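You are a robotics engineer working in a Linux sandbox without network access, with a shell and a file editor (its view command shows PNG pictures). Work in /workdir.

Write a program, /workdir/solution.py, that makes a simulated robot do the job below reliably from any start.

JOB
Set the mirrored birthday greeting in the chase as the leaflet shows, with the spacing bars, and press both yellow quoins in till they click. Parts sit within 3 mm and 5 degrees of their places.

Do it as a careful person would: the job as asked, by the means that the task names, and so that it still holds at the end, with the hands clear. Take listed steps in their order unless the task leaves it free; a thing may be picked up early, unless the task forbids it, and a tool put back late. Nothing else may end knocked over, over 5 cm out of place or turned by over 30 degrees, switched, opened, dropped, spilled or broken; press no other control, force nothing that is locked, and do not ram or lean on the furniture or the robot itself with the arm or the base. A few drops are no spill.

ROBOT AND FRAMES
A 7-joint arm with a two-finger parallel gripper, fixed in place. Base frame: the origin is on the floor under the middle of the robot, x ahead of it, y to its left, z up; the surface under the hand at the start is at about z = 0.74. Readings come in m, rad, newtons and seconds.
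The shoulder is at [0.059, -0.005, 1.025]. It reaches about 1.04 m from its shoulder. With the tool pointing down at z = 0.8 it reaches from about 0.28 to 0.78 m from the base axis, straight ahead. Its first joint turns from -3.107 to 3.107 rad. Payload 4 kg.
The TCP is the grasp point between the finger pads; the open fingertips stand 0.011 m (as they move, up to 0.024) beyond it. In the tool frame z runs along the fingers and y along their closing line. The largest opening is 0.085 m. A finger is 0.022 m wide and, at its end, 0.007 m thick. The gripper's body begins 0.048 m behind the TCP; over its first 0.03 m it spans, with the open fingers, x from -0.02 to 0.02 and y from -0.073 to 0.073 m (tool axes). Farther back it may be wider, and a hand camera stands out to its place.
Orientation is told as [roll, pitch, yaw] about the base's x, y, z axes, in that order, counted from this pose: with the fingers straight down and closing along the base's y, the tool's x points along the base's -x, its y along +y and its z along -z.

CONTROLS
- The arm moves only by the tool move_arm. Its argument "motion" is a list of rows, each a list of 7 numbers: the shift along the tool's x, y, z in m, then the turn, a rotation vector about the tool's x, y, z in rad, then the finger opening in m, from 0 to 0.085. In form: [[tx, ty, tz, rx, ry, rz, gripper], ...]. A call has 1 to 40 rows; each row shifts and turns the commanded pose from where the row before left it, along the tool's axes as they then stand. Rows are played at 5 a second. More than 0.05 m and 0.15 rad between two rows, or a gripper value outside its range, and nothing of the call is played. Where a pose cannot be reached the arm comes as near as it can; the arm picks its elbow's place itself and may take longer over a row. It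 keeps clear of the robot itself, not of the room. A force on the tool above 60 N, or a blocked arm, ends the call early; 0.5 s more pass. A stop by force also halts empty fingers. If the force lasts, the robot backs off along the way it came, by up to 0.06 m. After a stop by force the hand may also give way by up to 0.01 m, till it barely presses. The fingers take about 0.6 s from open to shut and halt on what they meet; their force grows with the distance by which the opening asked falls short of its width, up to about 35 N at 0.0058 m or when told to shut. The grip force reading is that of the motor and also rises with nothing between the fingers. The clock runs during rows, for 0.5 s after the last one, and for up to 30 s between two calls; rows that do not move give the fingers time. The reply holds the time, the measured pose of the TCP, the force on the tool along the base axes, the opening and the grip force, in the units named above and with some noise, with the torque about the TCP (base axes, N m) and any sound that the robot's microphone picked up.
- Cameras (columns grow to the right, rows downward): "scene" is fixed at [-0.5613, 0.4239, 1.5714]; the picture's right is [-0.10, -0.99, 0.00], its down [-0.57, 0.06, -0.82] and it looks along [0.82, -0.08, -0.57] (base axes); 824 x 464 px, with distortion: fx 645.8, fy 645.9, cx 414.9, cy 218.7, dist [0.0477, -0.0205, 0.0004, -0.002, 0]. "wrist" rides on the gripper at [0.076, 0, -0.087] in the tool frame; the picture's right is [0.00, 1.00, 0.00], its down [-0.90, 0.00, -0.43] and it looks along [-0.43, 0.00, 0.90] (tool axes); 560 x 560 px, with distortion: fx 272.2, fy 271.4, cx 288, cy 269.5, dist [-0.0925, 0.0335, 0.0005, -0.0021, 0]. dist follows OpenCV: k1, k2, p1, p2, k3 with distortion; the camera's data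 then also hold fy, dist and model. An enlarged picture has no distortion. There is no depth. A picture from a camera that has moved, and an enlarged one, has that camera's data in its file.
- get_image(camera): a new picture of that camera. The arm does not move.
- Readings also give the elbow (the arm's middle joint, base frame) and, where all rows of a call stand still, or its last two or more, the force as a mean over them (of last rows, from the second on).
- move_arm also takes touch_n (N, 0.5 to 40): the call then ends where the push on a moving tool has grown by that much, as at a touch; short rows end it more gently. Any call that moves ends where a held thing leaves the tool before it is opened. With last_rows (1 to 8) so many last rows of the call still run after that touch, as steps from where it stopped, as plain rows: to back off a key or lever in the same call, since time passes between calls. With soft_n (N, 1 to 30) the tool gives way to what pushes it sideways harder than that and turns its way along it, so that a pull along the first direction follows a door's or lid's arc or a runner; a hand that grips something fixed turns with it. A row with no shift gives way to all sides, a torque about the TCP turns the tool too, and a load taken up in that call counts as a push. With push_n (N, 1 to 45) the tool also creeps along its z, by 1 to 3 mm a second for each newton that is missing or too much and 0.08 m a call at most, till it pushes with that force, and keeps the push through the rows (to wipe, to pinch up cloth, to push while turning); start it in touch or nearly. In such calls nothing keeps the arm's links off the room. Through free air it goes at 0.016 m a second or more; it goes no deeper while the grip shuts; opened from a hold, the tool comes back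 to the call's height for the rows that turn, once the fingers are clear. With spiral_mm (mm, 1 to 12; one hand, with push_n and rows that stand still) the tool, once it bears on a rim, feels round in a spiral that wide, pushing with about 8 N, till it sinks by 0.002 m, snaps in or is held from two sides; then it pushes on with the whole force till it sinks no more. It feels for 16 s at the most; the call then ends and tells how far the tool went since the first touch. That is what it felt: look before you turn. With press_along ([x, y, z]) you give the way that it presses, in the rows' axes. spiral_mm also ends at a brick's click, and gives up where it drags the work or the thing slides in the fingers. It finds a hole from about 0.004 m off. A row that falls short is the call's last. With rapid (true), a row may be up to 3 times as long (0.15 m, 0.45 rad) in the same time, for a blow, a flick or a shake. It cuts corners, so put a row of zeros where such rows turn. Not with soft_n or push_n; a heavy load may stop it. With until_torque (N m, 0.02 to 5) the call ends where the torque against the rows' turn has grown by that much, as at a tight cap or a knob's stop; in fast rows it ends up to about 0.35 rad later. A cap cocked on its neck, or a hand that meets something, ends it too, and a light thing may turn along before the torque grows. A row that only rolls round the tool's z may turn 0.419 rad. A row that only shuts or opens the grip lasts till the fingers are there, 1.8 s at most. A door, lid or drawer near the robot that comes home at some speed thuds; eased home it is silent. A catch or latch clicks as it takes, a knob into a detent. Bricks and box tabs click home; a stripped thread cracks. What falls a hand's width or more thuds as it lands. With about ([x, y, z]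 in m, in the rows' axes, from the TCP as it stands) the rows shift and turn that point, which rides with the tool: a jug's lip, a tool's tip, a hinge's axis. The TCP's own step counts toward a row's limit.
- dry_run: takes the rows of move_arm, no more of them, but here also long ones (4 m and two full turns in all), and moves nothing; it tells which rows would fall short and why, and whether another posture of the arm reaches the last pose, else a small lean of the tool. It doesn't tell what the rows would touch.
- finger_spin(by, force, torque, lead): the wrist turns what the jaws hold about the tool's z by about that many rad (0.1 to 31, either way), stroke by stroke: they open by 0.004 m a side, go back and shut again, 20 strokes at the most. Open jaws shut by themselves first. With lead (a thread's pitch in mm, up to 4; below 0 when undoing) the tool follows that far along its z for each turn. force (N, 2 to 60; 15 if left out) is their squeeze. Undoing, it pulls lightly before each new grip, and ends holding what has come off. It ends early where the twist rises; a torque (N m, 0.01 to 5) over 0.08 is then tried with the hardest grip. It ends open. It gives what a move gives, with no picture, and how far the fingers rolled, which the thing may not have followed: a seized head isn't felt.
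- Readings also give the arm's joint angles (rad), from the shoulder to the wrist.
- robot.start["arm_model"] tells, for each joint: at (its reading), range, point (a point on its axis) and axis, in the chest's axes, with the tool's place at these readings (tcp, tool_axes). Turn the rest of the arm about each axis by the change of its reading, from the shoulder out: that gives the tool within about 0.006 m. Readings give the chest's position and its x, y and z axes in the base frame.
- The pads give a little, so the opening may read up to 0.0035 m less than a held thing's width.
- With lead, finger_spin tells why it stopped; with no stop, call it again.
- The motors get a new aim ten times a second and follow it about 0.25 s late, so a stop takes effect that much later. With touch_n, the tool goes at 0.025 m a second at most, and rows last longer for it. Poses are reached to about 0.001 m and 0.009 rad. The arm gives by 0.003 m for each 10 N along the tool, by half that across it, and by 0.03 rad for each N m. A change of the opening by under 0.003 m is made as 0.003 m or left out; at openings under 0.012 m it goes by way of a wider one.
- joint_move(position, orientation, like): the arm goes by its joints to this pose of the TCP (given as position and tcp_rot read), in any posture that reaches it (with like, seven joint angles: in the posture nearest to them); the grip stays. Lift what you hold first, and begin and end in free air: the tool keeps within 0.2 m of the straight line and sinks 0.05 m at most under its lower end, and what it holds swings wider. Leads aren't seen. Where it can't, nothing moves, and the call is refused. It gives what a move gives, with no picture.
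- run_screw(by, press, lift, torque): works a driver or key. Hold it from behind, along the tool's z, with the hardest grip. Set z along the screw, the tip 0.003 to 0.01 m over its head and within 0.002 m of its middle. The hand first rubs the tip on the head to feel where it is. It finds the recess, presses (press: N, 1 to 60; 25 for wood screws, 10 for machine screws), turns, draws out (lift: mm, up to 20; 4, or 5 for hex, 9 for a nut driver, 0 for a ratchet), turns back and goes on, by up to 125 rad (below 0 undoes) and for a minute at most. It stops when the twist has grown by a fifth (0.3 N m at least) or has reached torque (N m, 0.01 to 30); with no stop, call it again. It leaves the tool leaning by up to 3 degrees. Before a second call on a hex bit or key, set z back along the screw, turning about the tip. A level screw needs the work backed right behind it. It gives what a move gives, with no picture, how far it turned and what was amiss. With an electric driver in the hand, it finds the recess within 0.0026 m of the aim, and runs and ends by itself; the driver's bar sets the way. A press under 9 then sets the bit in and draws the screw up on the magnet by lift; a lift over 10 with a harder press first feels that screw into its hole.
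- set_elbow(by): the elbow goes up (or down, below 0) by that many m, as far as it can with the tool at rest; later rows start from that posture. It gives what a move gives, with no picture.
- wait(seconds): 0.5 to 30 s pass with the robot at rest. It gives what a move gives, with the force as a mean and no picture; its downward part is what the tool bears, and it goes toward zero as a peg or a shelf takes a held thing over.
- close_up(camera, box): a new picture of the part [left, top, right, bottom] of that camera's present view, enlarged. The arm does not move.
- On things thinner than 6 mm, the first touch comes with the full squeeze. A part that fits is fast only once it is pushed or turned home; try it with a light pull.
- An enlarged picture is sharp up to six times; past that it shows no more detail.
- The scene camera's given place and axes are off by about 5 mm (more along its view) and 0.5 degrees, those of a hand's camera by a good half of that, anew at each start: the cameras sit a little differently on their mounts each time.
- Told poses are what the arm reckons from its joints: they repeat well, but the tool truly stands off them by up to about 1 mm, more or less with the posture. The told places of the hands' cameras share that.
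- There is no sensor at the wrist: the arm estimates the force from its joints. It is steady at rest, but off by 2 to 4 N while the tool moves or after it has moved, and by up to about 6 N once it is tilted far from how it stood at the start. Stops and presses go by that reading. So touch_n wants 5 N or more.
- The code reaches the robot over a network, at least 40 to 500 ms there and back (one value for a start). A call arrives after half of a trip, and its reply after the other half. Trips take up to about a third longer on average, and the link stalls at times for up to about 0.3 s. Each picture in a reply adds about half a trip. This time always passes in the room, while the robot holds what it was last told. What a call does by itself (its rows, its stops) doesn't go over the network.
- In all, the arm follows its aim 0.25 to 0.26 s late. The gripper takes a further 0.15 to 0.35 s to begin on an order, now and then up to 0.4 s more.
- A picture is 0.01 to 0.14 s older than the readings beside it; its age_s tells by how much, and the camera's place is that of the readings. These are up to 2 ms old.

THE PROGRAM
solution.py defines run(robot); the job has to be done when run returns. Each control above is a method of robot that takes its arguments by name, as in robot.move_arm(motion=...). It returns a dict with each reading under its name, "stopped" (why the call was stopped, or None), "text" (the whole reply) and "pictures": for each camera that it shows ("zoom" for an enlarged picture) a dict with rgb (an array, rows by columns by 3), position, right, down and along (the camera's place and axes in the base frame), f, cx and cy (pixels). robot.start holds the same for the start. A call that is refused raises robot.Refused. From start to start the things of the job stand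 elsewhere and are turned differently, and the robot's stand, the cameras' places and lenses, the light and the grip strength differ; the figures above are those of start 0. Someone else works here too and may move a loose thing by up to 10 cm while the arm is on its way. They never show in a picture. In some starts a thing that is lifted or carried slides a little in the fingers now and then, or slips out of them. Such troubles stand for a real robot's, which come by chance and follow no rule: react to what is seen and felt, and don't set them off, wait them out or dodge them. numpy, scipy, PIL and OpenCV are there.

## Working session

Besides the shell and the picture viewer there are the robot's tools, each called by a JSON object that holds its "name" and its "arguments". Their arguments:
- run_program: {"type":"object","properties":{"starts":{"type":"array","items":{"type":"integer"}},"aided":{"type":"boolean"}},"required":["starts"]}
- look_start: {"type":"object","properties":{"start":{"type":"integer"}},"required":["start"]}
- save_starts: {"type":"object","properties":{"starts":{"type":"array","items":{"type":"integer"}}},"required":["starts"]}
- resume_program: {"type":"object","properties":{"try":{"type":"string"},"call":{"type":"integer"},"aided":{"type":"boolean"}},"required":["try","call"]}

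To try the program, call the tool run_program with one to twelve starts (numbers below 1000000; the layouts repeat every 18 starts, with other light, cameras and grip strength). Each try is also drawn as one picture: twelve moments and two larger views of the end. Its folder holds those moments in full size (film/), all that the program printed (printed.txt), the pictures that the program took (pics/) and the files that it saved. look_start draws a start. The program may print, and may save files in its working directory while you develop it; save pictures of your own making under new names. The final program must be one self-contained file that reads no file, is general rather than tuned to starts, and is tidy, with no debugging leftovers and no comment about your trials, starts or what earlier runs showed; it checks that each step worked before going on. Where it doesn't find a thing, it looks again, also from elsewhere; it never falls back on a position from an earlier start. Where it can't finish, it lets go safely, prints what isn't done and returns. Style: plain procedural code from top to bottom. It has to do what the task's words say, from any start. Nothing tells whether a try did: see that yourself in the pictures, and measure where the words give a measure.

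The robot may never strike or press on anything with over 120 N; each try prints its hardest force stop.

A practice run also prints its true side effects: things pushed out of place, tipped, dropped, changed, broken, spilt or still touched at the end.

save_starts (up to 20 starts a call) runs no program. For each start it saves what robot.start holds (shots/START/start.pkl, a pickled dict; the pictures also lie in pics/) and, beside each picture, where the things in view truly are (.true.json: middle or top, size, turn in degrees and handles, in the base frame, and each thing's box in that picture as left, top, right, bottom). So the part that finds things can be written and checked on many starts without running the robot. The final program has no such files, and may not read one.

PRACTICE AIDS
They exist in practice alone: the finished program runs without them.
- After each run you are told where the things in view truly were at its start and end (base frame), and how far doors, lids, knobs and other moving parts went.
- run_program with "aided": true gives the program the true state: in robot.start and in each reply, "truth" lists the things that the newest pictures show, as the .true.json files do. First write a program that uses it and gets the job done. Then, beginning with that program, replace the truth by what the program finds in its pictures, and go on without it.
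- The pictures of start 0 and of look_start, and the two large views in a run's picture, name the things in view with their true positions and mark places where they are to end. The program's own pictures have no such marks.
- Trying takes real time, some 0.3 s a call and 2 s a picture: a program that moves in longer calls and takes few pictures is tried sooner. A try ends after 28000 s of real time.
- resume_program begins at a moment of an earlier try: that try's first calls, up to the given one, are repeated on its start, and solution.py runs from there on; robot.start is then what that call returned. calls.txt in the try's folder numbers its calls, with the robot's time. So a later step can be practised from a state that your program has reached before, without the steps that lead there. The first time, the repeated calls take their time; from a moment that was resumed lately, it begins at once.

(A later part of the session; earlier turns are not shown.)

```bash
cd /workdir/dev && cat p2_vision.py p3_search.py
```

```text
# ---------------------------------------------------------------- pictures

STEPS = np.linspace(-1, 1, 21)


def view_of(picture, hand=()):
    """A picture with its camera, and a mask that leaves out the boxes of the fingers."""
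    u, _, v = np.linalg.svd(np.array([picture[key] for key in ("right", "down", "along")]).T)
    told = u @ v, np.array(picture["position"], float)
    image = cv2.GaussianBlur(picture["rgb"].astype(np.float32), (0, 0), 0.7)
    view = {"image": image, "told": told, "pose": joined(told, S["mount"]),
            "f": picture["f"], "centre": np.array([picture["cx"], picture["cy"]])}
    view["mask"] = cv2.erode(uncovered(view, hand), np.ones((5, 5)), borderValue=0)
    return view


def uncovered(view, boxes):
    mask = np.ones(view["image"].shape[:2], np.uint8)
    for box in boxes:
        cv2.fillConvexPoly(mask, cv2.convexHull(np.int32(np.clip(project(view, corners_of(box)), -3000, 3000))), 0)
    return mask


def project(view, points):
    R, eye = view["pose"]
    q = (points - eye) @ R
    return q[..., :2] / np.maximum(q[..., 2:], 1e-3) * view["f"] + view["centre"]


def framed(view, pixels):
    return sample(view["mask"], pixels if pixels.ndim == 3 else pixels[None]).reshape(pixels.shape[:-1]) > 0


def sample(image, pixels):
    return cv2.remap(image, pixels.astype(np.float32), None, cv2.INTER_LINEAR, borderMode=cv2.BORDER_REPLICATE)


def tint(rgb):
    logs = np.log(rgb + 4)
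    return logs[..., :2] - logs[..., 1:]


def table_tint(view):
    """The colour cast of a picture: that of its bright, nearly grey surfaces."""
    light, tints = view["image"].mean(-1), tint(view["image"])
    return np.median(tints[(light > np.percentile(light, 55)) & (abs(tints).max(-1) < 0.2)], axis=0)


def likeness(rgb, colour):
    """How much pixels look like one of the colours of the kit, from 0 to 1, whatever their brightness."""
    tints = tint(rgb) - S["white"].astype(np.float32)
    red, yellow = tints[..., 0], tints[..., 1]
    redder_than_wood = red - 0.05 - 0.35 * yellow
    if colour == "wood":
        return ramp(yellow, 0.07, 0.2) * ramp(yellow, 0.65, 0.52) * ramp(abs(redder_than_wood), 0.16, 0.08)
    if colour == "yellow":
        return ramp(yellow, 0.3, 0.55) * ramp(redder_than_wood, 0.0, -0.06)
    if colour == "red":
        return ramp(red - yellow, 0.2, 0.42)
    if colour == "brown":
        return ramp(redder_than_wood, 0.04, 0.11) * ramp(yellow, 0.03, 0.11) * ramp(red - yellow, 0.35, 0.22)
    if colour == "green":
        return ramp(red, -0.07, -0.13) * ramp(yellow, -0.08, -0.02)
    return ramp(abs(red), 0.14, 0.07) * ramp(abs(yellow + 0.03), 0.18, 0.1)


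def outline(shape, pose, view, boxes):
    """The edge points that a view shows, the way across each edge away from the shape's colour, and their sorts."""
    R, centre = pose
    eye = view["pose"][1]
    rays = unit((eye - centre) @ R - shape["points"])
    widths = dot(shape["faces"], rays[:, None])
    across = unit(np.cross(shape["along"], rays))
    across *= np.sign(dot(across, shape["away"]))[:, None]
    on_box = shape["sort"] == RIM
    crease = on_box & (widths.min(-1) > max(MM, 3 * norm(eye - centre) / view["f"]))
    shown = np.where(on_box, crease | (widths[:, 0] * widths[:, 1] < 0), widths[:, 0] > 0.3)
    raised = (shape["sort"] == MARK) & (dot(rays, shape["away"]) > 0)
    points = (shape["points"] + shape["relief"] * raised[:, None] * UP) @ R.T + centre
    shown &= framed(view, project(view, points))
    if boxes and shown.any():
        shown[shown] = ~hidden(points[shown], eye, boxes)
    return points[shown], across[shown] @ R.T, np.where(crease, CREASE, shape["sort"])[shown]


def find_edges(shape, pose, view, radius, boxes):
    """Searches across the expected edges.  Gives for each point the offset of the best edge and how well it suits."""
    points, across, sort = outline(shape, pose, view, boxes)
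    if len(points) < 4:
        return None
    pixel = norm(view["pose"][1] - pose[1]) / view["f"]
    step = max(radius / 7, 0.5 * pixel)
    middle = project(view, points)
    ends = project(view, points + 10 * step * across) - middle
    rgb = sample(view["image"], middle[:, None] + STEPS[:, None] * ends[:, None])
    slope = norm(rgb[:, 3:-1] - rgb[:, 1:-3]) / (rgb.mean((1, 2))[:, None] + 20)
    own = likeness(rgb, shape["colour"])
    own = np.pad(own, ((0, 0), (2, 2)), mode="edge")
    inside, outside = own[:, :-8], own[:, 8:]
    sort_ = sort[:, None]
    suits = inside * np.where(sort_ == MARK, 1 - outside, np.where(sort_ == CREASE, 0.5 * outside, 1 - 0.6 * outside))
    offsets = np.arange(-8, 9) * step
    best = np.argmax((slope * (0.1 + suits) * np.exp(-0.5 * (offsets / radius) ** 2))[:, 1:-1], axis=1) + 1
    rows = np.arange(len(best))
    for _ in range(2):
        best = np.clip(best + np.argmax(slope[rows[:, None], best[:, None] + [-1, 0, 1]], axis=1) - 1, 1, 15)
    a, b, c = (slope[rows, best + k] for k in (-1, 0, 1))
    offset = offsets[best] + step * np.clip(0.5 * (a - c) / np.minimum(a - 2 * b + c, -1e-6), -1, 1)
    colour = np.where(sort == MARK, suits[rows, best], inside[rows, best])
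    return points, across, offset, ramp(b, 0.02, 0.12) * (0.1 + 0.9 * colour), sort


def edge_equations(shape, pose, view, radius, boxes):
    """Weighted equations for a shift and turn of the shape that would bring its edges onto those seen."""
    found = find_edges(shape, pose, view, radius, boxes)
    if found is None:
        return np.zeros((0, 6)), np.zeros(0)
    points, across, offset, merit, sort = found
    weight = np.sqrt(merit * np.where(sort == CREASE, 0.4, 1) / (1 + (3 * offset / radius) ** 2)) / radius
    return np.c_[across, np.cross(points - pose[1], across)] * weight[:, None], offset * weight


def stiffness(spread, axes=LEVEL):
    return np.kron(np.eye(2), axes.T) / np.array(spread)[:, None]


FREE = stiffness([0.02, 0.02, 0.02, 1, 1, 1])
LYING = stiffness([0.02, 0.02, 1e-5, 1e-4, 1e-4, 1])
WIDE, NEAR, FINE = (4, 4, 3, 3, 2, 2, 1.4, 1, 1), (2.5, 2, 1.4, 1, 0.7, 0.7), (1, 0.7, 0.7)


def fit(kind, pose, views, radii, held_by=FREE, boxes=()):
    """Moves a pose until the edges of the shape lie on those in the views; held_by ties it to where it began."""
    (R, centre), boxes = pose, list(boxes)
    for radius in radii:
        rows = [edge_equations(SHAPES[kind], (R, centre), view, radius * MM, boxes) for view in views]
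        back = np.r_[pose[1] - centre, turn_vector(pose[0] @ R.T)]
        A = np.vstack([row[0] for row in rows] + [held_by, 2 * FREE])
        b = np.concatenate([row[1] for row in rows] + [held_by @ back, np.zeros(6)])
        change = np.linalg.solve(A.T @ A, A.T @ b)
        R, centre = turn(change[3:]) @ R, centre + change[:3]
    return R, centre


def calibrate(pose, views, radii, held_by):
    """Fits the chase and the mounting of the hand's camera together."""
    (R, centre), mount = pose, S["mount"]
    for radius in radii:
        A = [np.c_[held_by, np.zeros((6, 6))], np.c_[np.zeros((6, 6)), stiffness([0.004] * 3 + [0.01] * 3)]]
        b = [held_by @ np.r_[pose[1] - centre, turn_vector(pose[0] @ R.T)],
             -A[1][:, 6:] @ np.r_[mount[1], turn_vector(mount[0])]]
        for view in views:
            rows, wanted = edge_equations(SHAPES["chase"], (R, centre), view, radius * MM, [])
            axes, eye = view["pose"]
            about_eye = rows[:, 3:] + np.cross(centre - eye, rows[:, :3])
            A.append(np.c_[rows, -rows[:, :3] @ axes, -about_eye @ axes])
            b.append(wanted)
        change = np.linalg.lstsq(np.vstack(A), np.concatenate(b), rcond=None)[0]
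        R, centre = turn(change[3:6]) @ R, centre + change[:3]
        S["mount"] = mount = joined(mount, (turn(change[9:]), change[6:9]))
        for view in views:
            view["pose"] = joined(view["told"], mount)
    return R, centre


def match(kind, pose, views, boxes=()):
    """The share of the outline and of the markings that the views bear out; the ends of a bar count most."""
    shape, borne, total = SHAPES[kind], 0.0, 2.0
    lengthwise = pose[0][:, np.argmax(shape["half"])]
    for view in views:
        play = 0.3 * MM + 0.001 * norm(view["pose"][1] - pose[1])
        found = find_edges(shape, pose, view, 1.5 * play, list(boxes))
        if found:
            _, across, offset, merit, sort = found
            weight = np.where(sort == CREASE, 0.3, 1) * (1 + abs(across @ lengthwise) * ("bar" in kind))
            borne += weight @ (merit * np.exp(-0.5 * (offset / play) ** 2))
            total += weight.sum()
    return borne / total


def misfit(kind, pose, views, boxes=()):
    """The share of the faces in view that lack the shape's colour, or that have it where the marking should be."""
    shape, (R, centre), wrong, total = SHAPES[kind], pose, 0.0, 1e-9
    for view in views:
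        rays = unit((view["pose"][1] - centre) @ R - shape["spots"])
        facing = dot(rays, shape["normals"])
        points = shape["spots"] @ R.T + centre
        pixels = project(view, points)
        shown = (facing > 0.2) & framed(view, pixels)
        if shown.any() and boxes:
            shown[shown] = ~hidden(points[shown], view["pose"][1], boxes)
        if shown.any():
            up_to_relief = np.array([0, 0.5, 1])[:, None, None] * shape["relief"] * rays[shown] / np.maximum(rays[shown, 2:], 0.2)
            marked = sample(shape["stamp"], on_stamp(shape["spots"][shown] + up_to_relief)).max(0) * (shape["normals"][shown, 2] > 0)
            own = ramp(likeness(sample(view["image"], pixels[None, shown]), shape["colour"])[0], 0.1, 0.5)
            weight = facing[shown] * (2 * marked - 1) ** 2
            wrong += weight @ abs(own + marked - 1)
            total += weight.sum()
    return wrong / total


# ---------------------------------------------------------------- searching pictures for things

CELL = 1.5 * MM
SURE, PLAUSIBLE = 0.55, 0.2  # merits of a fit


def colour_map(view, colour, known):
    """How much each pixel has a colour, and which pixels are neither fingers nor one of the known boxes."""
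    blur = 0.6 * MM * view["f"] / (view["pose"][1][2] - S["table"])
    image = cv2.GaussianBlur(view["image"], (0, 0), blur)
    if colour == "grey":
        slopes = np.gradient(np.log(image + 10), axis=(0, 1))
        value = ramp(norm(np.hypot(*slopes)) * blur, 0.008, 0.07)
    else:
        value = ramp(likeness(image, colour), 0.05, 0.7)
    return value, view["mask"] * uncovered(view, known)


def level_grid(middle, count, cell, height):
    ticks = (np.arange(count) - (count - 1) / 2) * cell
    return np.stack([*np.meshgrid(middle[0] + ticks, middle[1] + ticks), np.full((count, count), height)], -1)


def plan_of(views, maps, grid):
    """The mean of the views' colour maps at the points of a grid, where more than one view holds them."""
    total, count = np.zeros((2, *grid.shape[:2]), np.float32)
    for view, (value, unknown) in zip(views, maps):
        pixels = project(view, grid)
        total += sample(value * unknown, pixels) * framed(view, pixels)
        count += framed(view, pixels)
    return total / np.maximum(count, 1) * (count >= min(2, len(views)))


def peaks(answer, least, width):
    return list(zip(*np.nonzero((answer > least) & (answer == cv2.dilate(answer, np.ones((width, width)))))))


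def template(kind, R):
    """Weights that answer to the top of a level shape in a plan of its colour (of edges, if it is grey)."""
    half, drawn = SHAPES[kind]["half"][:2], SHAPES[kind]["drawn"]
    reach = np.ceil(abs(R[:2, :2]) @ half / CELL).astype(int) + 4

    def mask(polygons, width=0):
        canvas = np.zeros(2 * reach[::-1] + 1, np.uint8)
        corners = [np.int32((polygon @ R[:2, :2].T / CELL + reach) * 16) for polygon in polygons]
        if width:
            cv2.polylines(canvas, corners, True, 1, width, shift=4)
        else:
            cv2.fillPoly(canvas, corners, 1, shift=4)
        return np.float32(canvas / canvas.sum())

    def grown(length):
        return [oblong(-1, 1, -1, 1) * (half + length)]

    if SHAPES[kind]["colour"] == "grey":
        return 1.2 * (mask(grown(0) + drawn, 1) - mask(grown(-4 * MM) + grown(5 * MM), 1))
    return mask(grown(-CELL)) - 0.8 * mask(grown(4.5 * MM), 2)


def level_poses(kind, views, maps, middle, span, levels):
    """Rough poses of a bar or the chase in a square, the likeliest first."""
    half, found, kept = SHAPES[kind]["half"], [], []
    grids = [level_grid(middle, int(span / CELL), CELL, level + 2 * half[2]) for level in levels]
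    plans = [(grid, plan) for grid in grids for plan in [plan_of(views, maps, grid)] if plan.sum() > 100]
    for angle in np.arange(0, np.pi, 4.5 * MM / norm(half)) if plans else ():
        weights = template(kind, about_z(angle))
        for grid, plan in plans:
            answer = cv2.filter2D(plan, -1, weights, borderType=cv2.BORDER_CONSTANT)
            found += [(answer[at], angle, grid[at] - half[2] * UP) for at in peaks(answer, 0.25, 15)]
    for _, angle, centre in sorted(found, key=lambda guess: -guess[0]):
        if len(kept) < 5 and not any(norm(centre - other) < 8 * MM and abs(angle - its) < 0.15 for its, other in kept):
            kept.append((angle, centre))
    return [(about_z(angle + spin), centre) for angle, centre in kept for spin in (0, np.pi)[:1 + (kind == "chase")]]


def patches_of(views, maps, middle, span):
    """The middles of patches of a colour that have the size of a block, the strongest first."""
    grid = level_grid(middle, int(span / CELL), CELL, S["table"] + 0.02)
    plan = cv2.morphologyEx(plan_of(views, maps, grid), cv2.MORPH_CLOSE, np.ones((9, 9)))
    broad = cv2.morphologyEx(cv2.GaussianBlur(plan, (0, 0), 4), cv2.MORPH_OPEN, np.ones((37, 37)))
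    answer = cv2.GaussianBlur(cv2.morphologyEx(plan - broad, cv2.MORPH_OPEN, np.ones((5, 5))), (0, 0), 4)
    return [grid[at] for at in sorted(peaks(answer, 0.4, 13), key=lambda at: -answer[at])]


@lru_cache(maxsize=None)
def ways_to_lie(kind):
    """Turns in which a small part may lie, level or leaning; its unmarked spots so turned; their faces and areas."""
    shape, compass = SHAPES[kind], [about_z(step * np.pi / 12) for step in range(24)]
    leans = [LEVEL] + [turn(0.42 * about_z(step * np.pi / 3)[0]) for step in range(6)]
    turns = np.array([lean @ R for lean in leans for R in compass]
                     + [R @ turn(axis * np.pi) for axis in (X / 2, Y / 2, X) for R in compass], np.float32)
    area = np.prod(shape["half"]) / (abs(shape["normals"]) @ shape["half"]) / (shape["normals"] @ shape["normals"].T > 0).sum(0)
    plain = (shape["normals"][:, 2] < 1) | (sample(shape["stamp"], on_stamp(shape["spots"][None]))[0] < 0.4)
    return turns, turns @ np.float32(shape["spots"][plain].T), np.float32(shape["normals"][plain].T * area[plain])


def small_poses(kinds, views, maps, middle, highest):
    """Rough kinds and poses of a small part near a point: those that explain most of its colour in the views."""
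    cell, size, play = 2.5 * MM, 24, 9
    heights = np.arange(S["table"] + 7 * MM, highest + 0.02, 3.5 * MM)
    gains = dict.fromkeys(kinds, 0)
    for view, (value, unknown) in zip(views, maps):
        ray, gain = np.float32(unit(view["pose"][1] - middle)), (2 * value - 1) * unknown
        plans = np.array([sample(gain, project(view, level_grid(middle, size + play - 1, cell, z))) for z in heights])
        windows = np.lib.stride_tricks.sliding_window_view(plans, (size, size), (1, 2)).reshape(-1, size * size)
        for kind in gains:
            turns, spots, faces = ways_to_lie(kind)
            at = np.clip((spots[:, :2] - spots[:, 2:] * (ray[:2] / ray[2])[:, None]) / cell + size / 2, 0, size - 1).astype(int)
            index = (np.arange(len(turns))[:, None] * size + at[:, 1]) * size + at[:, 0]
            shown = np.bincount(index.ravel(), np.maximum(ray @ turns @ faces, 0).ravel(), len(turns) * size * size)
            gains[kind] = gains[kind] + np.float32(shown.reshape(len(turns), -1)) @ windows.T
    centres = np.array([level_grid(middle, play, cell, z) for z in heights]).reshape(-1, 3)
    found = []
    for kind, gain in gains.items():
        turns = ways_to_lie(kind)[0]
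        foot = centres[:, 2] - (abs(turns[:, 2]) @ SHAPES[kind]["half"])[:, None]
        gain = gain * (foot > S["table"] - 3 * MM) * (foot < highest + 3 * MM)
        for group in (turns[:, 2, 2] > 0.95, abs(turns[:, 2, 2] - 0.9) < 0.05, turns[:, 2, 2] < 0.5):
            i, j = np.unravel_index(np.argmax(gain * group[:, None]), gain.shape)
            found.append((gain[i, j], kind, (turn(turn_vector(turns[i])), centres[j])))
    return [guess[1:] for guess in sorted(found, key=lambda guess: -guess[0])[:5]]


def is_upright(kind, R):
    return max(R[2] @ twin[:, 2] for twin in SHAPES[kind]["same"]) > 0.72


def in_view(kind, pose, views):
    """The share of a thing's corners that at least two of the views frame."""
    corners = corners_of(body(kind, pose))
    return (sum(framed(view, project(view, corners)) for view in views) >= min(2, len(views))).mean()


def agreement(kind, pose, views, boxes):
    return match(kind, pose, views, boxes) * ramp(misfit(kind, pose, views, boxes), 0.55, 0.0)


def appraised(kind, pose, views, radii, boxes, held_by=FREE):
    """A thing fitted to the views, with its merit from 0 to 1; lying the right way up is the likelier case."""
    boxes = near(boxes, pose[1], SHAPES[kind]["half"].max() + 0.03)
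    pose = fit(kind, pose, views, radii, held_by, boxes)
    merit = agreement(kind, pose, views, boxes)
    merit *= 1.0 if is_upright(kind, pose[0]) else 0.93 if pose[0][2, 2] > -0.7 else 0.85
    merit *= ramp(bottom(body(kind, pose)) - S["table"], -0.012, -0.005) * ramp(in_view(kind, pose, views), 0.2, 0.7)
    return {"kind": kind, "pose": pose, "merit": merit}


def is_sure(thing):
    """A bare or narrow face also fits a part of a larger block, so it has to fit better to convince."""
    plain = thing["kind"] == "I" or not is_upright(thing["kind"], thing["pose"][0])
    return thing["merit"] > SURE + 0.1 * plain


def best_of(things):
    return max(things, key=lambda thing: thing["merit"])


def reconsidered(thing, kinds, views, boxes):
    """The best reading of a box that was found: of all the kinds, and their turns, that would about fill it."""
    (R, centre), shape = thing["pose"], SHAPES[thing["kind"]]
    close, readings = near(boxes, centre, shape["half"].max() + 0.03), []
    for kind in sorted({thing["kind"], *kinds}):
        for Q in SHAPES[kind]["turns"]:
            change = abs(Q) @ SHAPES[kind]["half"] - shape["half"]
            if SHAPES[kind]["colour"] == shape["colour"] and abs(change).max() < 2.8 * MM:
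                readings.append((misfit(kind, (R @ Q, centre), views, close) + 10 * norm(change), kind, R @ Q))
    readings.sort(key=lambda reading: reading[0])
    return best_of([thing] + [appraised(kind, (Q, centre), views, NEAR, boxes) for _, kind, Q in readings[:4]])


def identified(guesses, kinds, views, boxes):
    """The best thing that comes of some rough kinds and poses."""
    things = []
    for kind, pose in guesses:
        things.append(appraised(kind, pose, views, WIDE, boxes))
        if is_sure(things[-1]):
            break
    thing = best_of(things)
    return reconsidered(thing, kinds, views, boxes) if thing["merit"] > 0.1 else thing


def bodies(things):
    return [body(thing["kind"], thing["pose"]) for thing in things]


def overlaps(kind, pose, boxes, depth=3 * MM):
    return bool(boxes) and gaps([body(kind, pose, False)], boxes).min() < -depth


def search(kinds, views, middle, span, levels, fixtures, known):
    """Things of these kinds in a square, apart from the known ones; fixtures and known things are boxes."""
    found = []
    for colour in ("red", "brown", "yellow", "wood", "grey"):
        wanted, tried = sorted({kind for kind in kinds if SHAPES[kind]["colour"] == colour}), []
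        for _ in range(2 if colour in ("wood", "yellow") else 1) if wanted else ():
            maps = [colour_map(view, colour, known + bodies(filter(is_sure, found))) for view in views]
            if "bar" in wanted[0]:
                groups = [[(wanted[0], pose) for pose in level_poses(wanted[0], views, maps, middle, span, levels)]]
            else:
                points = [point for point in patches_of(views, maps, middle, span)
                          if not near(S["tall"], point, 5 * MM) and all(norm(point - other) > 0.01 for other in tried)]
                tried += points
                groups = (small_poses(wanted, views, maps, point, max(levels)) for point in points)
            for guesses in filter(None, groups):
                found.append(identified(guesses, wanted, views, fixtures + known + bodies(filter(is_sure, found))))
    return found


def without_clashes(things, boxes):
    """The plausible things, the best first, but for those that would stand inside a better one or a box."""
    kept = []
    for thing in sorted(things, key=lambda thing: -thing["merit"]):
        if thing["merit"] > PLAUSIBLE and not overlaps(thing["kind"], thing["pose"], boxes + bodies(kept), 4 * MM):
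            kept.append(thing)
    return kept


def near(boxes, point, distance):
    return [box for box in boxes if norm(np.maximum(abs((point - box[1]) @ box[0]) - box[2], 0)) < distance]


def find_mats(views, middle, span):
    cell = span / 400
    grid = level_grid(middle, 400, cell, S["table"] + MAT)
    plan = plan_of(views, [colour_map(view, "green", []) for view in views], grid)
    green = cv2.morphologyEx(np.uint8(plan > 0.55), cv2.MORPH_OPEN, np.ones((3, 3)))
    green = cv2.morphologyEx(green, cv2.MORPH_CLOSE, np.ones((int(0.045 / cell),) * 2))
    mats = []
    for contour in sorted(cv2.findContours(green, cv2.RETR_EXTERNAL, cv2.CHAIN_APPROX_SIMPLE)[0], key=cv2.contourArea)[::-1]:
        centre, size, angle = cv2.minAreaRect(contour)
        if cv2.contourArea(contour) * cell ** 2 > 0.008 and max(size) * cell < 0.33:
            mats.append((about_z(np.radians(angle)), grid[0, 0] + [*np.multiply(centre, cell), -MAT / 2],
                         np.array([*np.multiply(size, cell / 2) + 4 * MM, MAT / 2])))
    return mats[:2]


def raised_points(views):
    """Features that two views share, where they stand well above the table."""
    sift, features, points = cv2.SIFT_create(contrastThreshold=0.015), [], []
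    for view in views:
        keys, codes = sift.detectAndCompute(np.uint8(view["image"].mean(-1)), view["mask"])
        rays = np.c_[(cv2.KeyPoint_convert(keys) - view["centre"]) / view["f"], np.ones(len(keys))]
        features.append((view["pose"][1], unit(rays @ view["pose"][0].T), codes))
    for (a, rays_a, codes_a), (b, rays_b, codes_b) in combinations(features, 2):
        for best, second in cv2.BFMatcher().knnMatch(codes_a, codes_b, k=2):
            u, v = rays_a[best.queryIdx], rays_b[best.trainIdx]
            lengths = np.linalg.lstsq(np.c_[u, -v], b - a, rcond=None)[0]
            p, q = a + lengths[0] * u, b + lengths[1] * v
            if best.distance < 0.8 * second.distance and norm(p - q) < 4 * MM and 0.04 < p[2] - S["table"] < 0.3:
                points.append(p)
    return np.array(points).reshape(-1, 3)


def find_leaflet(views):
    """A box round the leaflet and its stand, from the plane that its print lies in."""
    points, dice = raised_points(views), np.random.default_rng(0)
    if len(points) < 12:
        return None
    trios = points[dice.integers(len(points), size=(400, 3))]
    normals = unit(np.cross(trios[:, 1] - trios[:, 0], trios[:, 2] - trios[:, 0]))
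    close = (abs(points @ normals.T - (trios[:, 0] * normals).sum(-1)) < 4 * MM) & (norm(normals[:, :2]) > 0.3)
    points = points[close[:, np.argmax(close.sum(0))]]
    middle = np.median(points, axis=0)
    points = points[norm(points - middle) < 0.35]
    if len(points) < 12:
        return None
    normal = np.linalg.svd(points - points.mean(0), full_matrices=False)[2][2]
    normal *= np.sign(normal[2])
    across = unit(np.cross(UP, normal))
    pose = np.c_[across, np.cross(normal, across), normal], points.mean(0)
    low, high = np.percentile((points - pose[1]) @ across, [1, 99])
    foot = (S["table"] - pose[1][2]) / pose[0][2, 1]
    spare = max(0.03, (0.47 - high + low) / 2)
    return box_between(pose, [low - spare, foot, -0.15], [high + spare, foot + 0.33, 5 * MM])
```

```bash
cd /workdir/dev && cat p5_look.py p6_things.py p7_grip.py
```

```text
# ---------------------------------------------------------------- looking round

def snap(points):
    """An enlarged picture from the hand's camera that frames the points."""
    lens = S["lens"]
    local = (np.array(points) - S["tool"][1]) @ S["tool"][0] - CAMERA_AT
    matrix = np.array([[lens["f"], 0, lens["cx"]], [0, lens["f"], lens["cy"]], [0, 0, 1]])
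    pixels = cv2.projectPoints(local @ CAMERA_AXES, np.zeros(3), np.zeros(3), matrix, lens.get("dist"))[0][:, 0]
    size = min(lens["rgb"].shape[:2])
    pixels = np.clip(pixels, 0, size)
    half = max(size / 12, np.ptp(pixels, axis=0).max() / 2)
    middle = np.clip((pixels.min(0) + pixels.max(0)) / 2, half, size - half)
    reply = S["robot"].close_up(camera="wrist", box=[int(round(edge)) for edge in (*middle - half, *middle + half)])
    return view_of(reply["pictures"]["zoom"], finger_boxes(S["tool"], S["held"]["width"] if S["held"] else S["reply"]["width"]))


def viewpoint(target, distance, heading, side, ahead=0.12, lean=0.0):
    """A pose of the tool whose camera has the target in view, from one side; it leans as far as reach asks for."""
    axis = np.cross(outward(target), UP)
    for more in sorted(np.arange(-0.5, 0.85, 0.1), key=abs):
        for flip in (1, -1):
            R = tool_axes(heading + np.pi * (flip < 0), (lean + more) * axis)
            pose = R, target - R @ (distance * np.array([-ahead, flip * side, 1]) + CAMERA_AT)
            if is_passable(pose, 0.01) and lifted(pose)[1][2] < pose[1][2] + 0.01:
                return lifted(pose)
    return None


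def look(target, span, distance, stations):
    """Pictures of a square round the target, one from each station: the heading and offsets of a viewpoint."""
    views, S["opening"] = [], OPEN
    for station in stations:
        pose = viewpoint(target, distance, *station)
        if pose and travel(pose, rest=2):
            views.append(snap([target + sign * axis * span / 2 for axis in pose[0].T[:2] for sign in (-1, 1)]))
    return views


def pair(heading, side):
    return [(heading, -side), (heading, side)]


def overview():
    """Finds the mats, the leaflet and, roughly, the chase in a sweep of wide pictures."""
    views = []
    for reach in (0.62, 0.5):
        for angle in np.linspace(-1.0, 1.45, 8)[::1 - 2 * bool(views)]:
            target = SHOULDER * X + reach * about_z(angle)[0] * [1, -1, 0] + S["table"] * UP
            views += look(target, 1.2, 0.48, [(angle + np.pi, 0.0, 0.0, 0.4)])
        S["white"] = np.median([table_tint(view) for view in views], axis=0)
        leaflet, S["mats"] = find_leaflet(views), find_mats(views, 0.4 * X + 0.1 * Y, 1.9)
        S["tall"] = [leaflet] if leaflet else []
        if leaflet and len(S["mats"]) == 2:
            return views
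    return views if S["mats"] else []


def find_chase(views, middle, span):
    """The pose of the chase in a square, or None."""
    maps = [colour_map(view, "grey", []) for view in views]
    poses = [fit("chase", pose, views, (8, 6, *WIDE), LYING)
             for pose in level_poses("chase", views, maps, middle, span, [S["table"]])]
    merits = [match("chase", pose, views) for pose in poses]
    return poses[np.argmax(merits)] if max(merits, default=0) > 0.15 else None


def gauge():
    """Sets the camera's mounting right by the empty chase, and takes the height of the table by touch."""
    middle, base = S["chase"][1], bearing(S["chase"][1])
    views = look(middle, 0.28, 0.27, pair(base - 1.2, 0.4) + [(base + np.pi, 0.0, 0.12, 0.5)] + pair(base + 1.2, 0.4))
    if len(views) < 3:
        return False
    S["chase"] = calibrate(S["chase"], views, (10, 8, 6, 5, 4, 3, 2, 1.4, 1, 1), stiffness([0.02] * 3 + [1e-4, 1e-4, 1]))
    if match("chase", S["chase"], views) < 0.5:
        return False
    heading = work_heading()
    for spin in (np.pi, 0):
        views += look(S["chase"][1], 0.26, 0.17, pair(heading + spin, 0.3))
    S["opening"] = 0.03
    floor = S["chase"][1] + (FLOOR - SHAPES["chase"]["half"][2]) * UP
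    touching = tool_axes(heading), floor + fingertip(S["opening"]) * UP
    if not travel(shifted(touching, 0.012 * UP)):
        return False
    if move(shifted(touching, -0.012 * UP), MM, touch_n=6):
        return False
    S["table"] = S["tool"][1][2] - fingertip(S["reply"]["width"]) - FLOOR
    move(shifted(touching, 0.02 * UP))
    centre = S["chase"][1] * [1, 1, 0] + (S["table"] + SHAPES["chase"]["half"][2]) * UP
    S["chase"] = calibrate((S["chase"][0], centre), views, (3, 2, 1.4, 1, 1, 0.7, 0.7), LYING)
    S["mats"] = [(R, centre * [1, 1, 0] + (S["table"] + MAT / 2) * UP, half) for R, centre, half in S["mats"]]
    return match("chase", S["chase"], views) > 0.5


def work_heading():
    """The heading of the tool along the rows that suits the arm and keeps the camera off the leaflet."""
    R, centre = S["chase"]
    options = []
    for heading in np.arctan2(R[1, 0], R[0, 0]) + np.array([0, np.pi]):
        poses = [(tool_axes(heading), centre + R @ [*corner, 0.025]) for corner in oblong(-0.09, 0.09, -0.05, 0.05)]
        costs = [awkwardness(pose) if is_passable(pose, 0.008) else 2 for pose in poses]
        options.append((sum(costs), heading))
    return min(options)[1]


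# ---------------------------------------------------------------- keeping track of the parts

def fixtures():
    return chase_boxes(S["chase"]) + S["mats"]


def obstacles(point, distance, apart=None):
    """The table and the boxes of all else near a point, apart from one thing."""
    table = LEVEL, (S["table"] - 0.1) * UP, np.array([2, 2, 0.1])
    others = bodies(thing for thing in S["things"] if thing is not apart)
    return [table] + near(fixtures() + S["tall"] + others, point, distance)


def in_chase(pose):
    return joined(inverse(S["chase"]), pose)


def is_over_chase(point):
    return all(abs((point - S["chase"][1]) @ S["chase"][0])[:2] < SHAPES["chase"]["half"][:2])


def follow_chase(pose):
    """Takes a new pose of the chase; what lies in it goes along."""
    change = joined(pose, inverse(S["chase"]))
    for thing in S["things"]:
        if is_over_chase(thing["pose"][1]):
            thing["pose"] = joined(change, thing["pose"])
    S["chase"] = pose


def laid_flat(kind, pose, level):
    R, centre = pose
    upward = np.argmax(abs(R[2]))
    return (turn_between(R[:, upward] * np.sign(R[2, upward]), UP) @ R,
            centre * [1, 1, 0] + (level + SHAPES[kind]["half"][upward]) * UP)


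def refitted(thing, views):
    """A thing as new views show it.  In the chase it most likely lies flat on the floor."""
    kind, pose = thing["kind"], thing["pose"]
    boxes = fixtures() + bodies(other for other in S["things"] if other is not thing)
    free = appraised(kind, pose, views, WIDE, boxes)
    if is_over_chase(pose[1]):
        flat = best_of(appraised(kind, laid_flat(kind, start, S["table"] + FLOOR), views, NEAR, boxes, LYING)
                       for start in (pose, free["pose"]))
        if flat["merit"] > max(free["merit"] - 0.08, 0.4):
            return dict(flat, merit=flat["merit"] + 0.2)
    return reconsidered(free, KIT, views, boxes) if free["merit"] > 0.1 else free


def revise(views, middle, span):
    """Brings the list of things up to date with some views of a square."""
    kept, again = [], []
    for thing in S["things"]:
        centre = thing["pose"][1]
        seen = (len(views) > 1 and in_view(thing["kind"], thing["pose"], views) > 0.7
                and abs(centre - middle)[:2].max() < span / 2 and is_over_chase(centre) <= is_over_chase(middle))
        (again if seen else kept).append(refitted(thing, views) if seen else thing)
    if len(views) > 1:
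        known = kept + list(filter(is_sure, again))
        kinds = [kind for kind in KIT if "bar" not in kind
                 or not any(thing["kind"] == kind and thing["merit"] > 0.4 for thing in known)]
        levels = [FLOOR, FLOOR + 0.023] if is_over_chase(middle) else [0, MAT]
        again += search(kinds, views, middle, span, S["table"] + np.array(levels), fixtures(), bodies(known))
    S["things"] = kept + without_clashes(again, fixtures() + S["tall"] + bodies(kept))


def scan(middle, span):
    base = bearing(middle)
    stations = pair(base - np.pi / 2, 0.3) * (span > 0.4) + pair(base + np.pi, 0.3)[::-1]
    revise(look(middle, span, 0.9 * span, stations), middle, span)


def examine(lead):
    """Looks closely at where a thing should be, from more sides while its face is in doubt.  Gives what lies there."""
    (R, centre), shape = lead["pose"], SHAPES[lead["kind"]]
    along = R[:, int(lead["kind"] == "red bar")]
    heading = bearing(centre) + np.pi + wrap(2 * (np.arctan2(along[1], along[0]) - bearing(centre))) / 2
    span, views = 0.1 + 2 * shape["half"].max(), []
    for stations in (pair(heading, 0.42), pair(heading + np.pi / 2, 0.7), pair(heading, 0.8)):
        views += look(centre, span, 0.1 + 0.62 * span, stations)
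        revise(views, centre, span)
        there = [thing for thing in S["things"]
                 if SHAPES[thing["kind"]]["colour"] == shape["colour"] and norm(thing["pose"][1] - centre) < span / 5]
        if not there:
            scan(centre, span + 0.2)
            return None
        thing = min(there, key=lambda thing: norm(thing["pose"][1] - centre))
        facing = [unit(view["pose"][1] - centre) @ thing["pose"][0][:, 2] for view in views]
        if len(views) > 1 and is_sure(thing) and (max(facing) > 0.45 or "bar" in thing["kind"]):
            return thing
    return thing if len(views) > 1 and thing["merit"] > 0.35 else None


def search_areas():
    """Squares that cover the table round the mats and the chase: wide ones first, then closer ones."""
    middles, close = [mat[1] for mat in S["mats"]] + [S["chase"][1]], []
    for shift in sorted(product((-0.18, 0, 0.18), (-0.18, 0, 0.18), [0]), key=lambda shift: norm(np.array(shift))):
        close += [middle + shift for middle in middles if not near(S["tall"], middle + shift, MM)
                  and all(norm(middle + shift - other) > 0.12 for other in close)]
    return [(middle, 0.56) for middle in middles[:-1]] + [(middle, 0.3) for middle in close]


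def find(kind):
    """A part of this kind that isn't set yet, just seen from close by; None if it is nowhere to be found."""
    examined = []
    for area in [None] + search_areas():
        if area:
            scan(*area)
        for _ in KIT:
            leads = [thing for thing in loose_things() if all(norm(thing["pose"][1] - point) > 8 * MM for point in examined)
                     and (thing["kind"] == kind or thing["kind"] in TYPE and kind in TYPE and thing["merit"] < 0.68)]
            if not leads:
                break
            lead = max(leads, key=lambda thing: thing["merit"] * (1 if thing["kind"] == kind else -1))
            examined.append(lead["pose"][1])
            thing = examine(lead)
            if thing and thing["kind"] == kind:
                return thing
    return None


def inspect_chase():
    """Measures the chase and what lies in it.  False if the chase isn't to be found."""
    for _ in range(3):
        middle, boxes = S["chase"][1], bodies(S["things"])
        views = look(middle, 0.27, 0.25, pair(work_heading(), 0.3))
        pose = fit("chase", S["chase"], views, WIDE, LYING, boxes)
        if len(views) > 1 and match("chase", pose, views, boxes) > 0.45:
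            follow_chase(pose)
            revise(views, pose[1], 0.27)
            return True
        follow_chase(find_chase(look(middle, 0.5, 0.45, pair(bearing(middle) + np.pi, 0.3)), middle, 0.5) or S["chase"])
    return False


# ---------------------------------------------------------------- taking a part and laying it aside

def either_way(*values):
    return [0] + [sign * value for value in values for sign in (1, -1)]


def turns_left(kind, R):
    """How many quarter turns a part is from lying the right way up."""
    return round(1 - max(R[2] @ twin[:, 2] for twin in SHAPES[kind]["same"]))


def grips(kind, pose):
    """Ways to hold a part, the most natural first: a cost, the pose of the tool, and the load that it then has."""
    half, upward, found = SHAPES[kind]["half"], np.argmax(abs(pose[0][2])), []
    top = np.sign(pose[0][2, upward]) * LEVEL[upward]
    for across, sign, pitch in product(range(3), (1, -1), either_way(0.26, 0.52, 0.79, 1.05)):
        if across == upward or half[across] > 0.03:
            continue
        along, width, y = 3 - upward - across, 2 * half[across], sign * LEVEL[across]
        z = turn(pitch * y) @ -top
        axes = np.c_[np.cross(y, z), y, z]
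        for offset, depth in product(either_way(0.004, 0.02, 0.038), (0.01, 0.008, 0.0065, 0.005, 0.003, 0.001)):
            tip, bite = (half[upward] - depth) * top + offset * LEVEL[along], depth + 0.007 * abs(np.sin(pitch))
            if abs(offset) > half[along] - 3 * MM or bite < 4.9 * MM:
                continue
            grip = axes, tip - fingertip(width) * z
            held = {"kind": kind, "pose": inverse(grip), "width": width}
            end_hidden = "bar" in kind and not 0.018 < held["pose"][1][0] + half[along] * np.cos(pitch) < 0.105
            cost = (0.5 * abs(pitch) + 0.3 * abs(offset) / half[along] + 60 * max(0.01 - bite, 0)
                    + 0.6 * end_hidden + 0.3 * (width > 0.04))
            found += [(cost + 2 * abs(roll), grip, tip, roll * LEVEL[along], held) for roll in either_way(0.15, 0.3)]
    for cost, grip, tip, roll, held in sorted(found, key=lambda option: option[0]):
        yield cost, joined(pose, joined((turn(roll), tip - turn(roll) @ tip), grip)), held


def best_grip(thing, use):
    """The pose, opening and load of the best grip on a thing for which use(load) has a plan; None if there is none."""
    boxes, own = obstacles(thing["pose"][1], 0.25, thing), [body(thing["kind"], thing["pose"])]
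    least, best = np.inf, None
    for cost, pose, held in grips(thing["kind"], thing["pose"]):
        if cost > least:
            break
        strain = awkwardness(pose)
        if strain is None or wrist_turn(shifted(pose, 0.05 * UP), 3 * MM) is None:
            continue
        shut = clearance(pose, held["width"], boxes)
        if shut < MM:
            continue
        room, opening = max((min(shut, clearance(pose, held["width"] + spare, boxes + own)) + spare / 100,
                             held["width"] + spare) for spare in (0.018, 0.012, 0.006))
        cost += strain + 0.5 * ramp(room, 5 * MM, MM) + 0.3 * sum(
            norm(pose[1] - p) < 8 * MM and norm(turn_vector(R.T @ pose[0])) < 0.1 for R, p in S["missed"])
        plan = room > MM and cost < least and use(held)
        if plan and cost + plan[0] < least:
            least, best = cost + plan[0], (pose, opening, held)
    return best


def pick(thing, pose, opening, held):
    """Takes a thing and lifts it.  False, with the hand empty, if it wasn't there as expected."""
    if reach_down(pose, opening):
        if -4.5 * MM < set_fingers(0) - held["width"] < 2 * MM:
            S["things"] = [other for other in S["things"] if other is not thing]
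            S["held"] = held
            rise()
            return bool(S["held"])
        set_fingers(opening)
        rise()
    print(f"The grip on the {name_of(held['kind'])} missed.")
    S["missed"].append(pose)
    return False


def check_load():
    """Measures how the load sits in the fingers.  Gives the picture of that, or None if it isn't clear."""
    held, tool = S["held"], S["tool"]
    kind, pose = held["kind"], joined(tool, held["pose"])
    view = snap(corners_of((*pose, SHAPES[kind]["half"] + 0.025)))
    boxes = near(fixtures() + bodies(S["things"]), pose[1], 0.12)
    held_by = stiffness([0.01, 0.001, 0.003, 0.005, 0.15, 0.02], tool[0])
    tip, fits = fingertip(held["width"]) * UP, []
    for pitch, shift in product(either_way(0.07, 0.2, 0.4), either_way(0.006, 0.012)):
        slid = joined((turn(pitch * Y), tip - turn(pitch * Y) @ tip + shift * X), held["pose"])
        fitted = fit(kind, joined(tool, slid), [view], WIDE if fits else WIDE[4:], held_by, boxes)
        fits.append((agreement(kind, fitted, [view], boxes), fitted))
        if fits[-1][0] > 0.7 and "bar" not in kind:
            break
    merit, pose = max(fits, key=lambda option: option[0])
    if merit < 0.3:
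        return None
    held["pose"] = joined(inverse(tool), pose)
    return view


def free_spots(but):
    """Points on the mats with their costs, the freest and handiest first."""
    others, spots = bodies(S["things"]) + S["tall"], []
    for (R, centre, half), x, y in product(S["mats"], *[np.linspace(-1, 1, 7)] * 2):
        point = centre + R @ ((half - [0.03, 0.03, 0]) * [x, y, 1])
        crowding = sum(0.15 * len(near(others, point, distance)) for distance in (0.03, 0.05, 0.08))
        if all(norm(point - other) > 0.04 for other in but):
            spots.append((crowding + 2 * abs(norm((point - SHOULDER)[:2]) - 0.56) + 0.5 * norm(point - S["tool"][1]), point))
    return sorted(spots, key=lambda spot: spot[0])


def rest_for(held, turns, spots):
    """A cost, a pose of the tool and a spot for laying a load down that many quarter turns from the right way up."""
    kind, grip = held["kind"], inverse(held["pose"])
    table = [(LEVEL, -0.1 * UP, np.array([1, 1, 0.1]))]
    for R in (turn_between(up, UP) if up[2] >= 0 else turn(np.pi * X) for up in (*LEVEL, *-LEVEL)):
        height = abs(R[2]) @ SHAPES[kind]["half"]
        lying = R, height * UP
        if (turns_left(kind, R) != turns or height > 0.02 or (R @ grip[0])[2, 2] > -0.4
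                or clearance(joined(lying, grip), held["width"] + 0.008, table) < MM):
            continue
        for cost, spot in spots[:25]:
            boxes = obstacles(spot, 0.25)[1:]
            parts = [joined((about_z(step * np.pi / 6), spot), lying) for step in range(12)]
            strains = [(strain + 0.5 * (turns == 1) * (1 + part[0][:, 2] @ outward(spot)), step)
                       for step, part in enumerate(parts) for strain in [awkwardness(joined(part, grip))]
                       if strain is not None]
            for strain, step in sorted(strains):
                pose, raised = joined(parts[step], grip), shifted(parts[step], 0.006 * UP)
                if (wrist_turn(shifted(pose, 0.05 * UP), 5 * MM) is not None and not overlaps(kind, raised, boxes, -5 * MM)
                        and clearance(pose, held["width"] + 0.012, boxes) > MM):
                    return 0.3 * (cost - spots[0][0]) + strain, pose, spot
    return None


def let_go(drop=0.0):
    held, S["held"] = S["held"], None
    pose = shifted(joined(S["tool"], held["pose"]), -drop * UP)
    boxes = obstacles(pose[1], 0.15)
    spares = [spare for spare in (0.012, 0.007) if clearance(S["tool"], held["width"] + spare, boxes) > 0.5 * MM]
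    set_fingers(held["width"] + max(spares, default=0.003))
    S["things"].append({"kind": held["kind"], "pose": pose, "merit": SURE})
    rise()


def lay_aside():
    """Lays the load on a free spot of a mat, as nearly the right way up as the grip allows."""
    blocked = []
    while S["held"]:
        check_load()
        spots = free_spots(blocked)
        plan = next(filter(None, (rest_for(S["held"], turns, spots) for turns in range(3))), None)
        if plan and len(blocked) < 4:
            blocked.append(plan[2])
            if not travel(shifted(plan[1], 0.03 * UP)):
                continue
            move(shifted(plan[1], -3 * MM * UP), 2 * MM, touch_n=6)
            if S["tool"][1][2] > plan[1][1][2] + 5 * MM:
                rise()
                continue
        else:
            move(shifted(S["tool"], (S["table"] - min(map(bottom, moving_boxes(S["tool"])))) * UP), 2 * MM, touch_n=6)
        if S["held"]:
            let_go()


def take(thing, use):
    """Picks a thing up for a use, or else so that it can be laid down better.  None if no grip is free."""
    turns, spots = turns_left(thing["kind"], thing["pose"][0]), free_spots([])
    uses = [use] * bool(use and not turns) + [
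        lambda held, left=left: rest_for(held, left, spots) for left in range(max(turns - 1, 0), turns + 1)]
    grip = next(filter(None, (best_grip(thing, use) for use in uses)), None)
    return grip and pick(thing, *grip)
```

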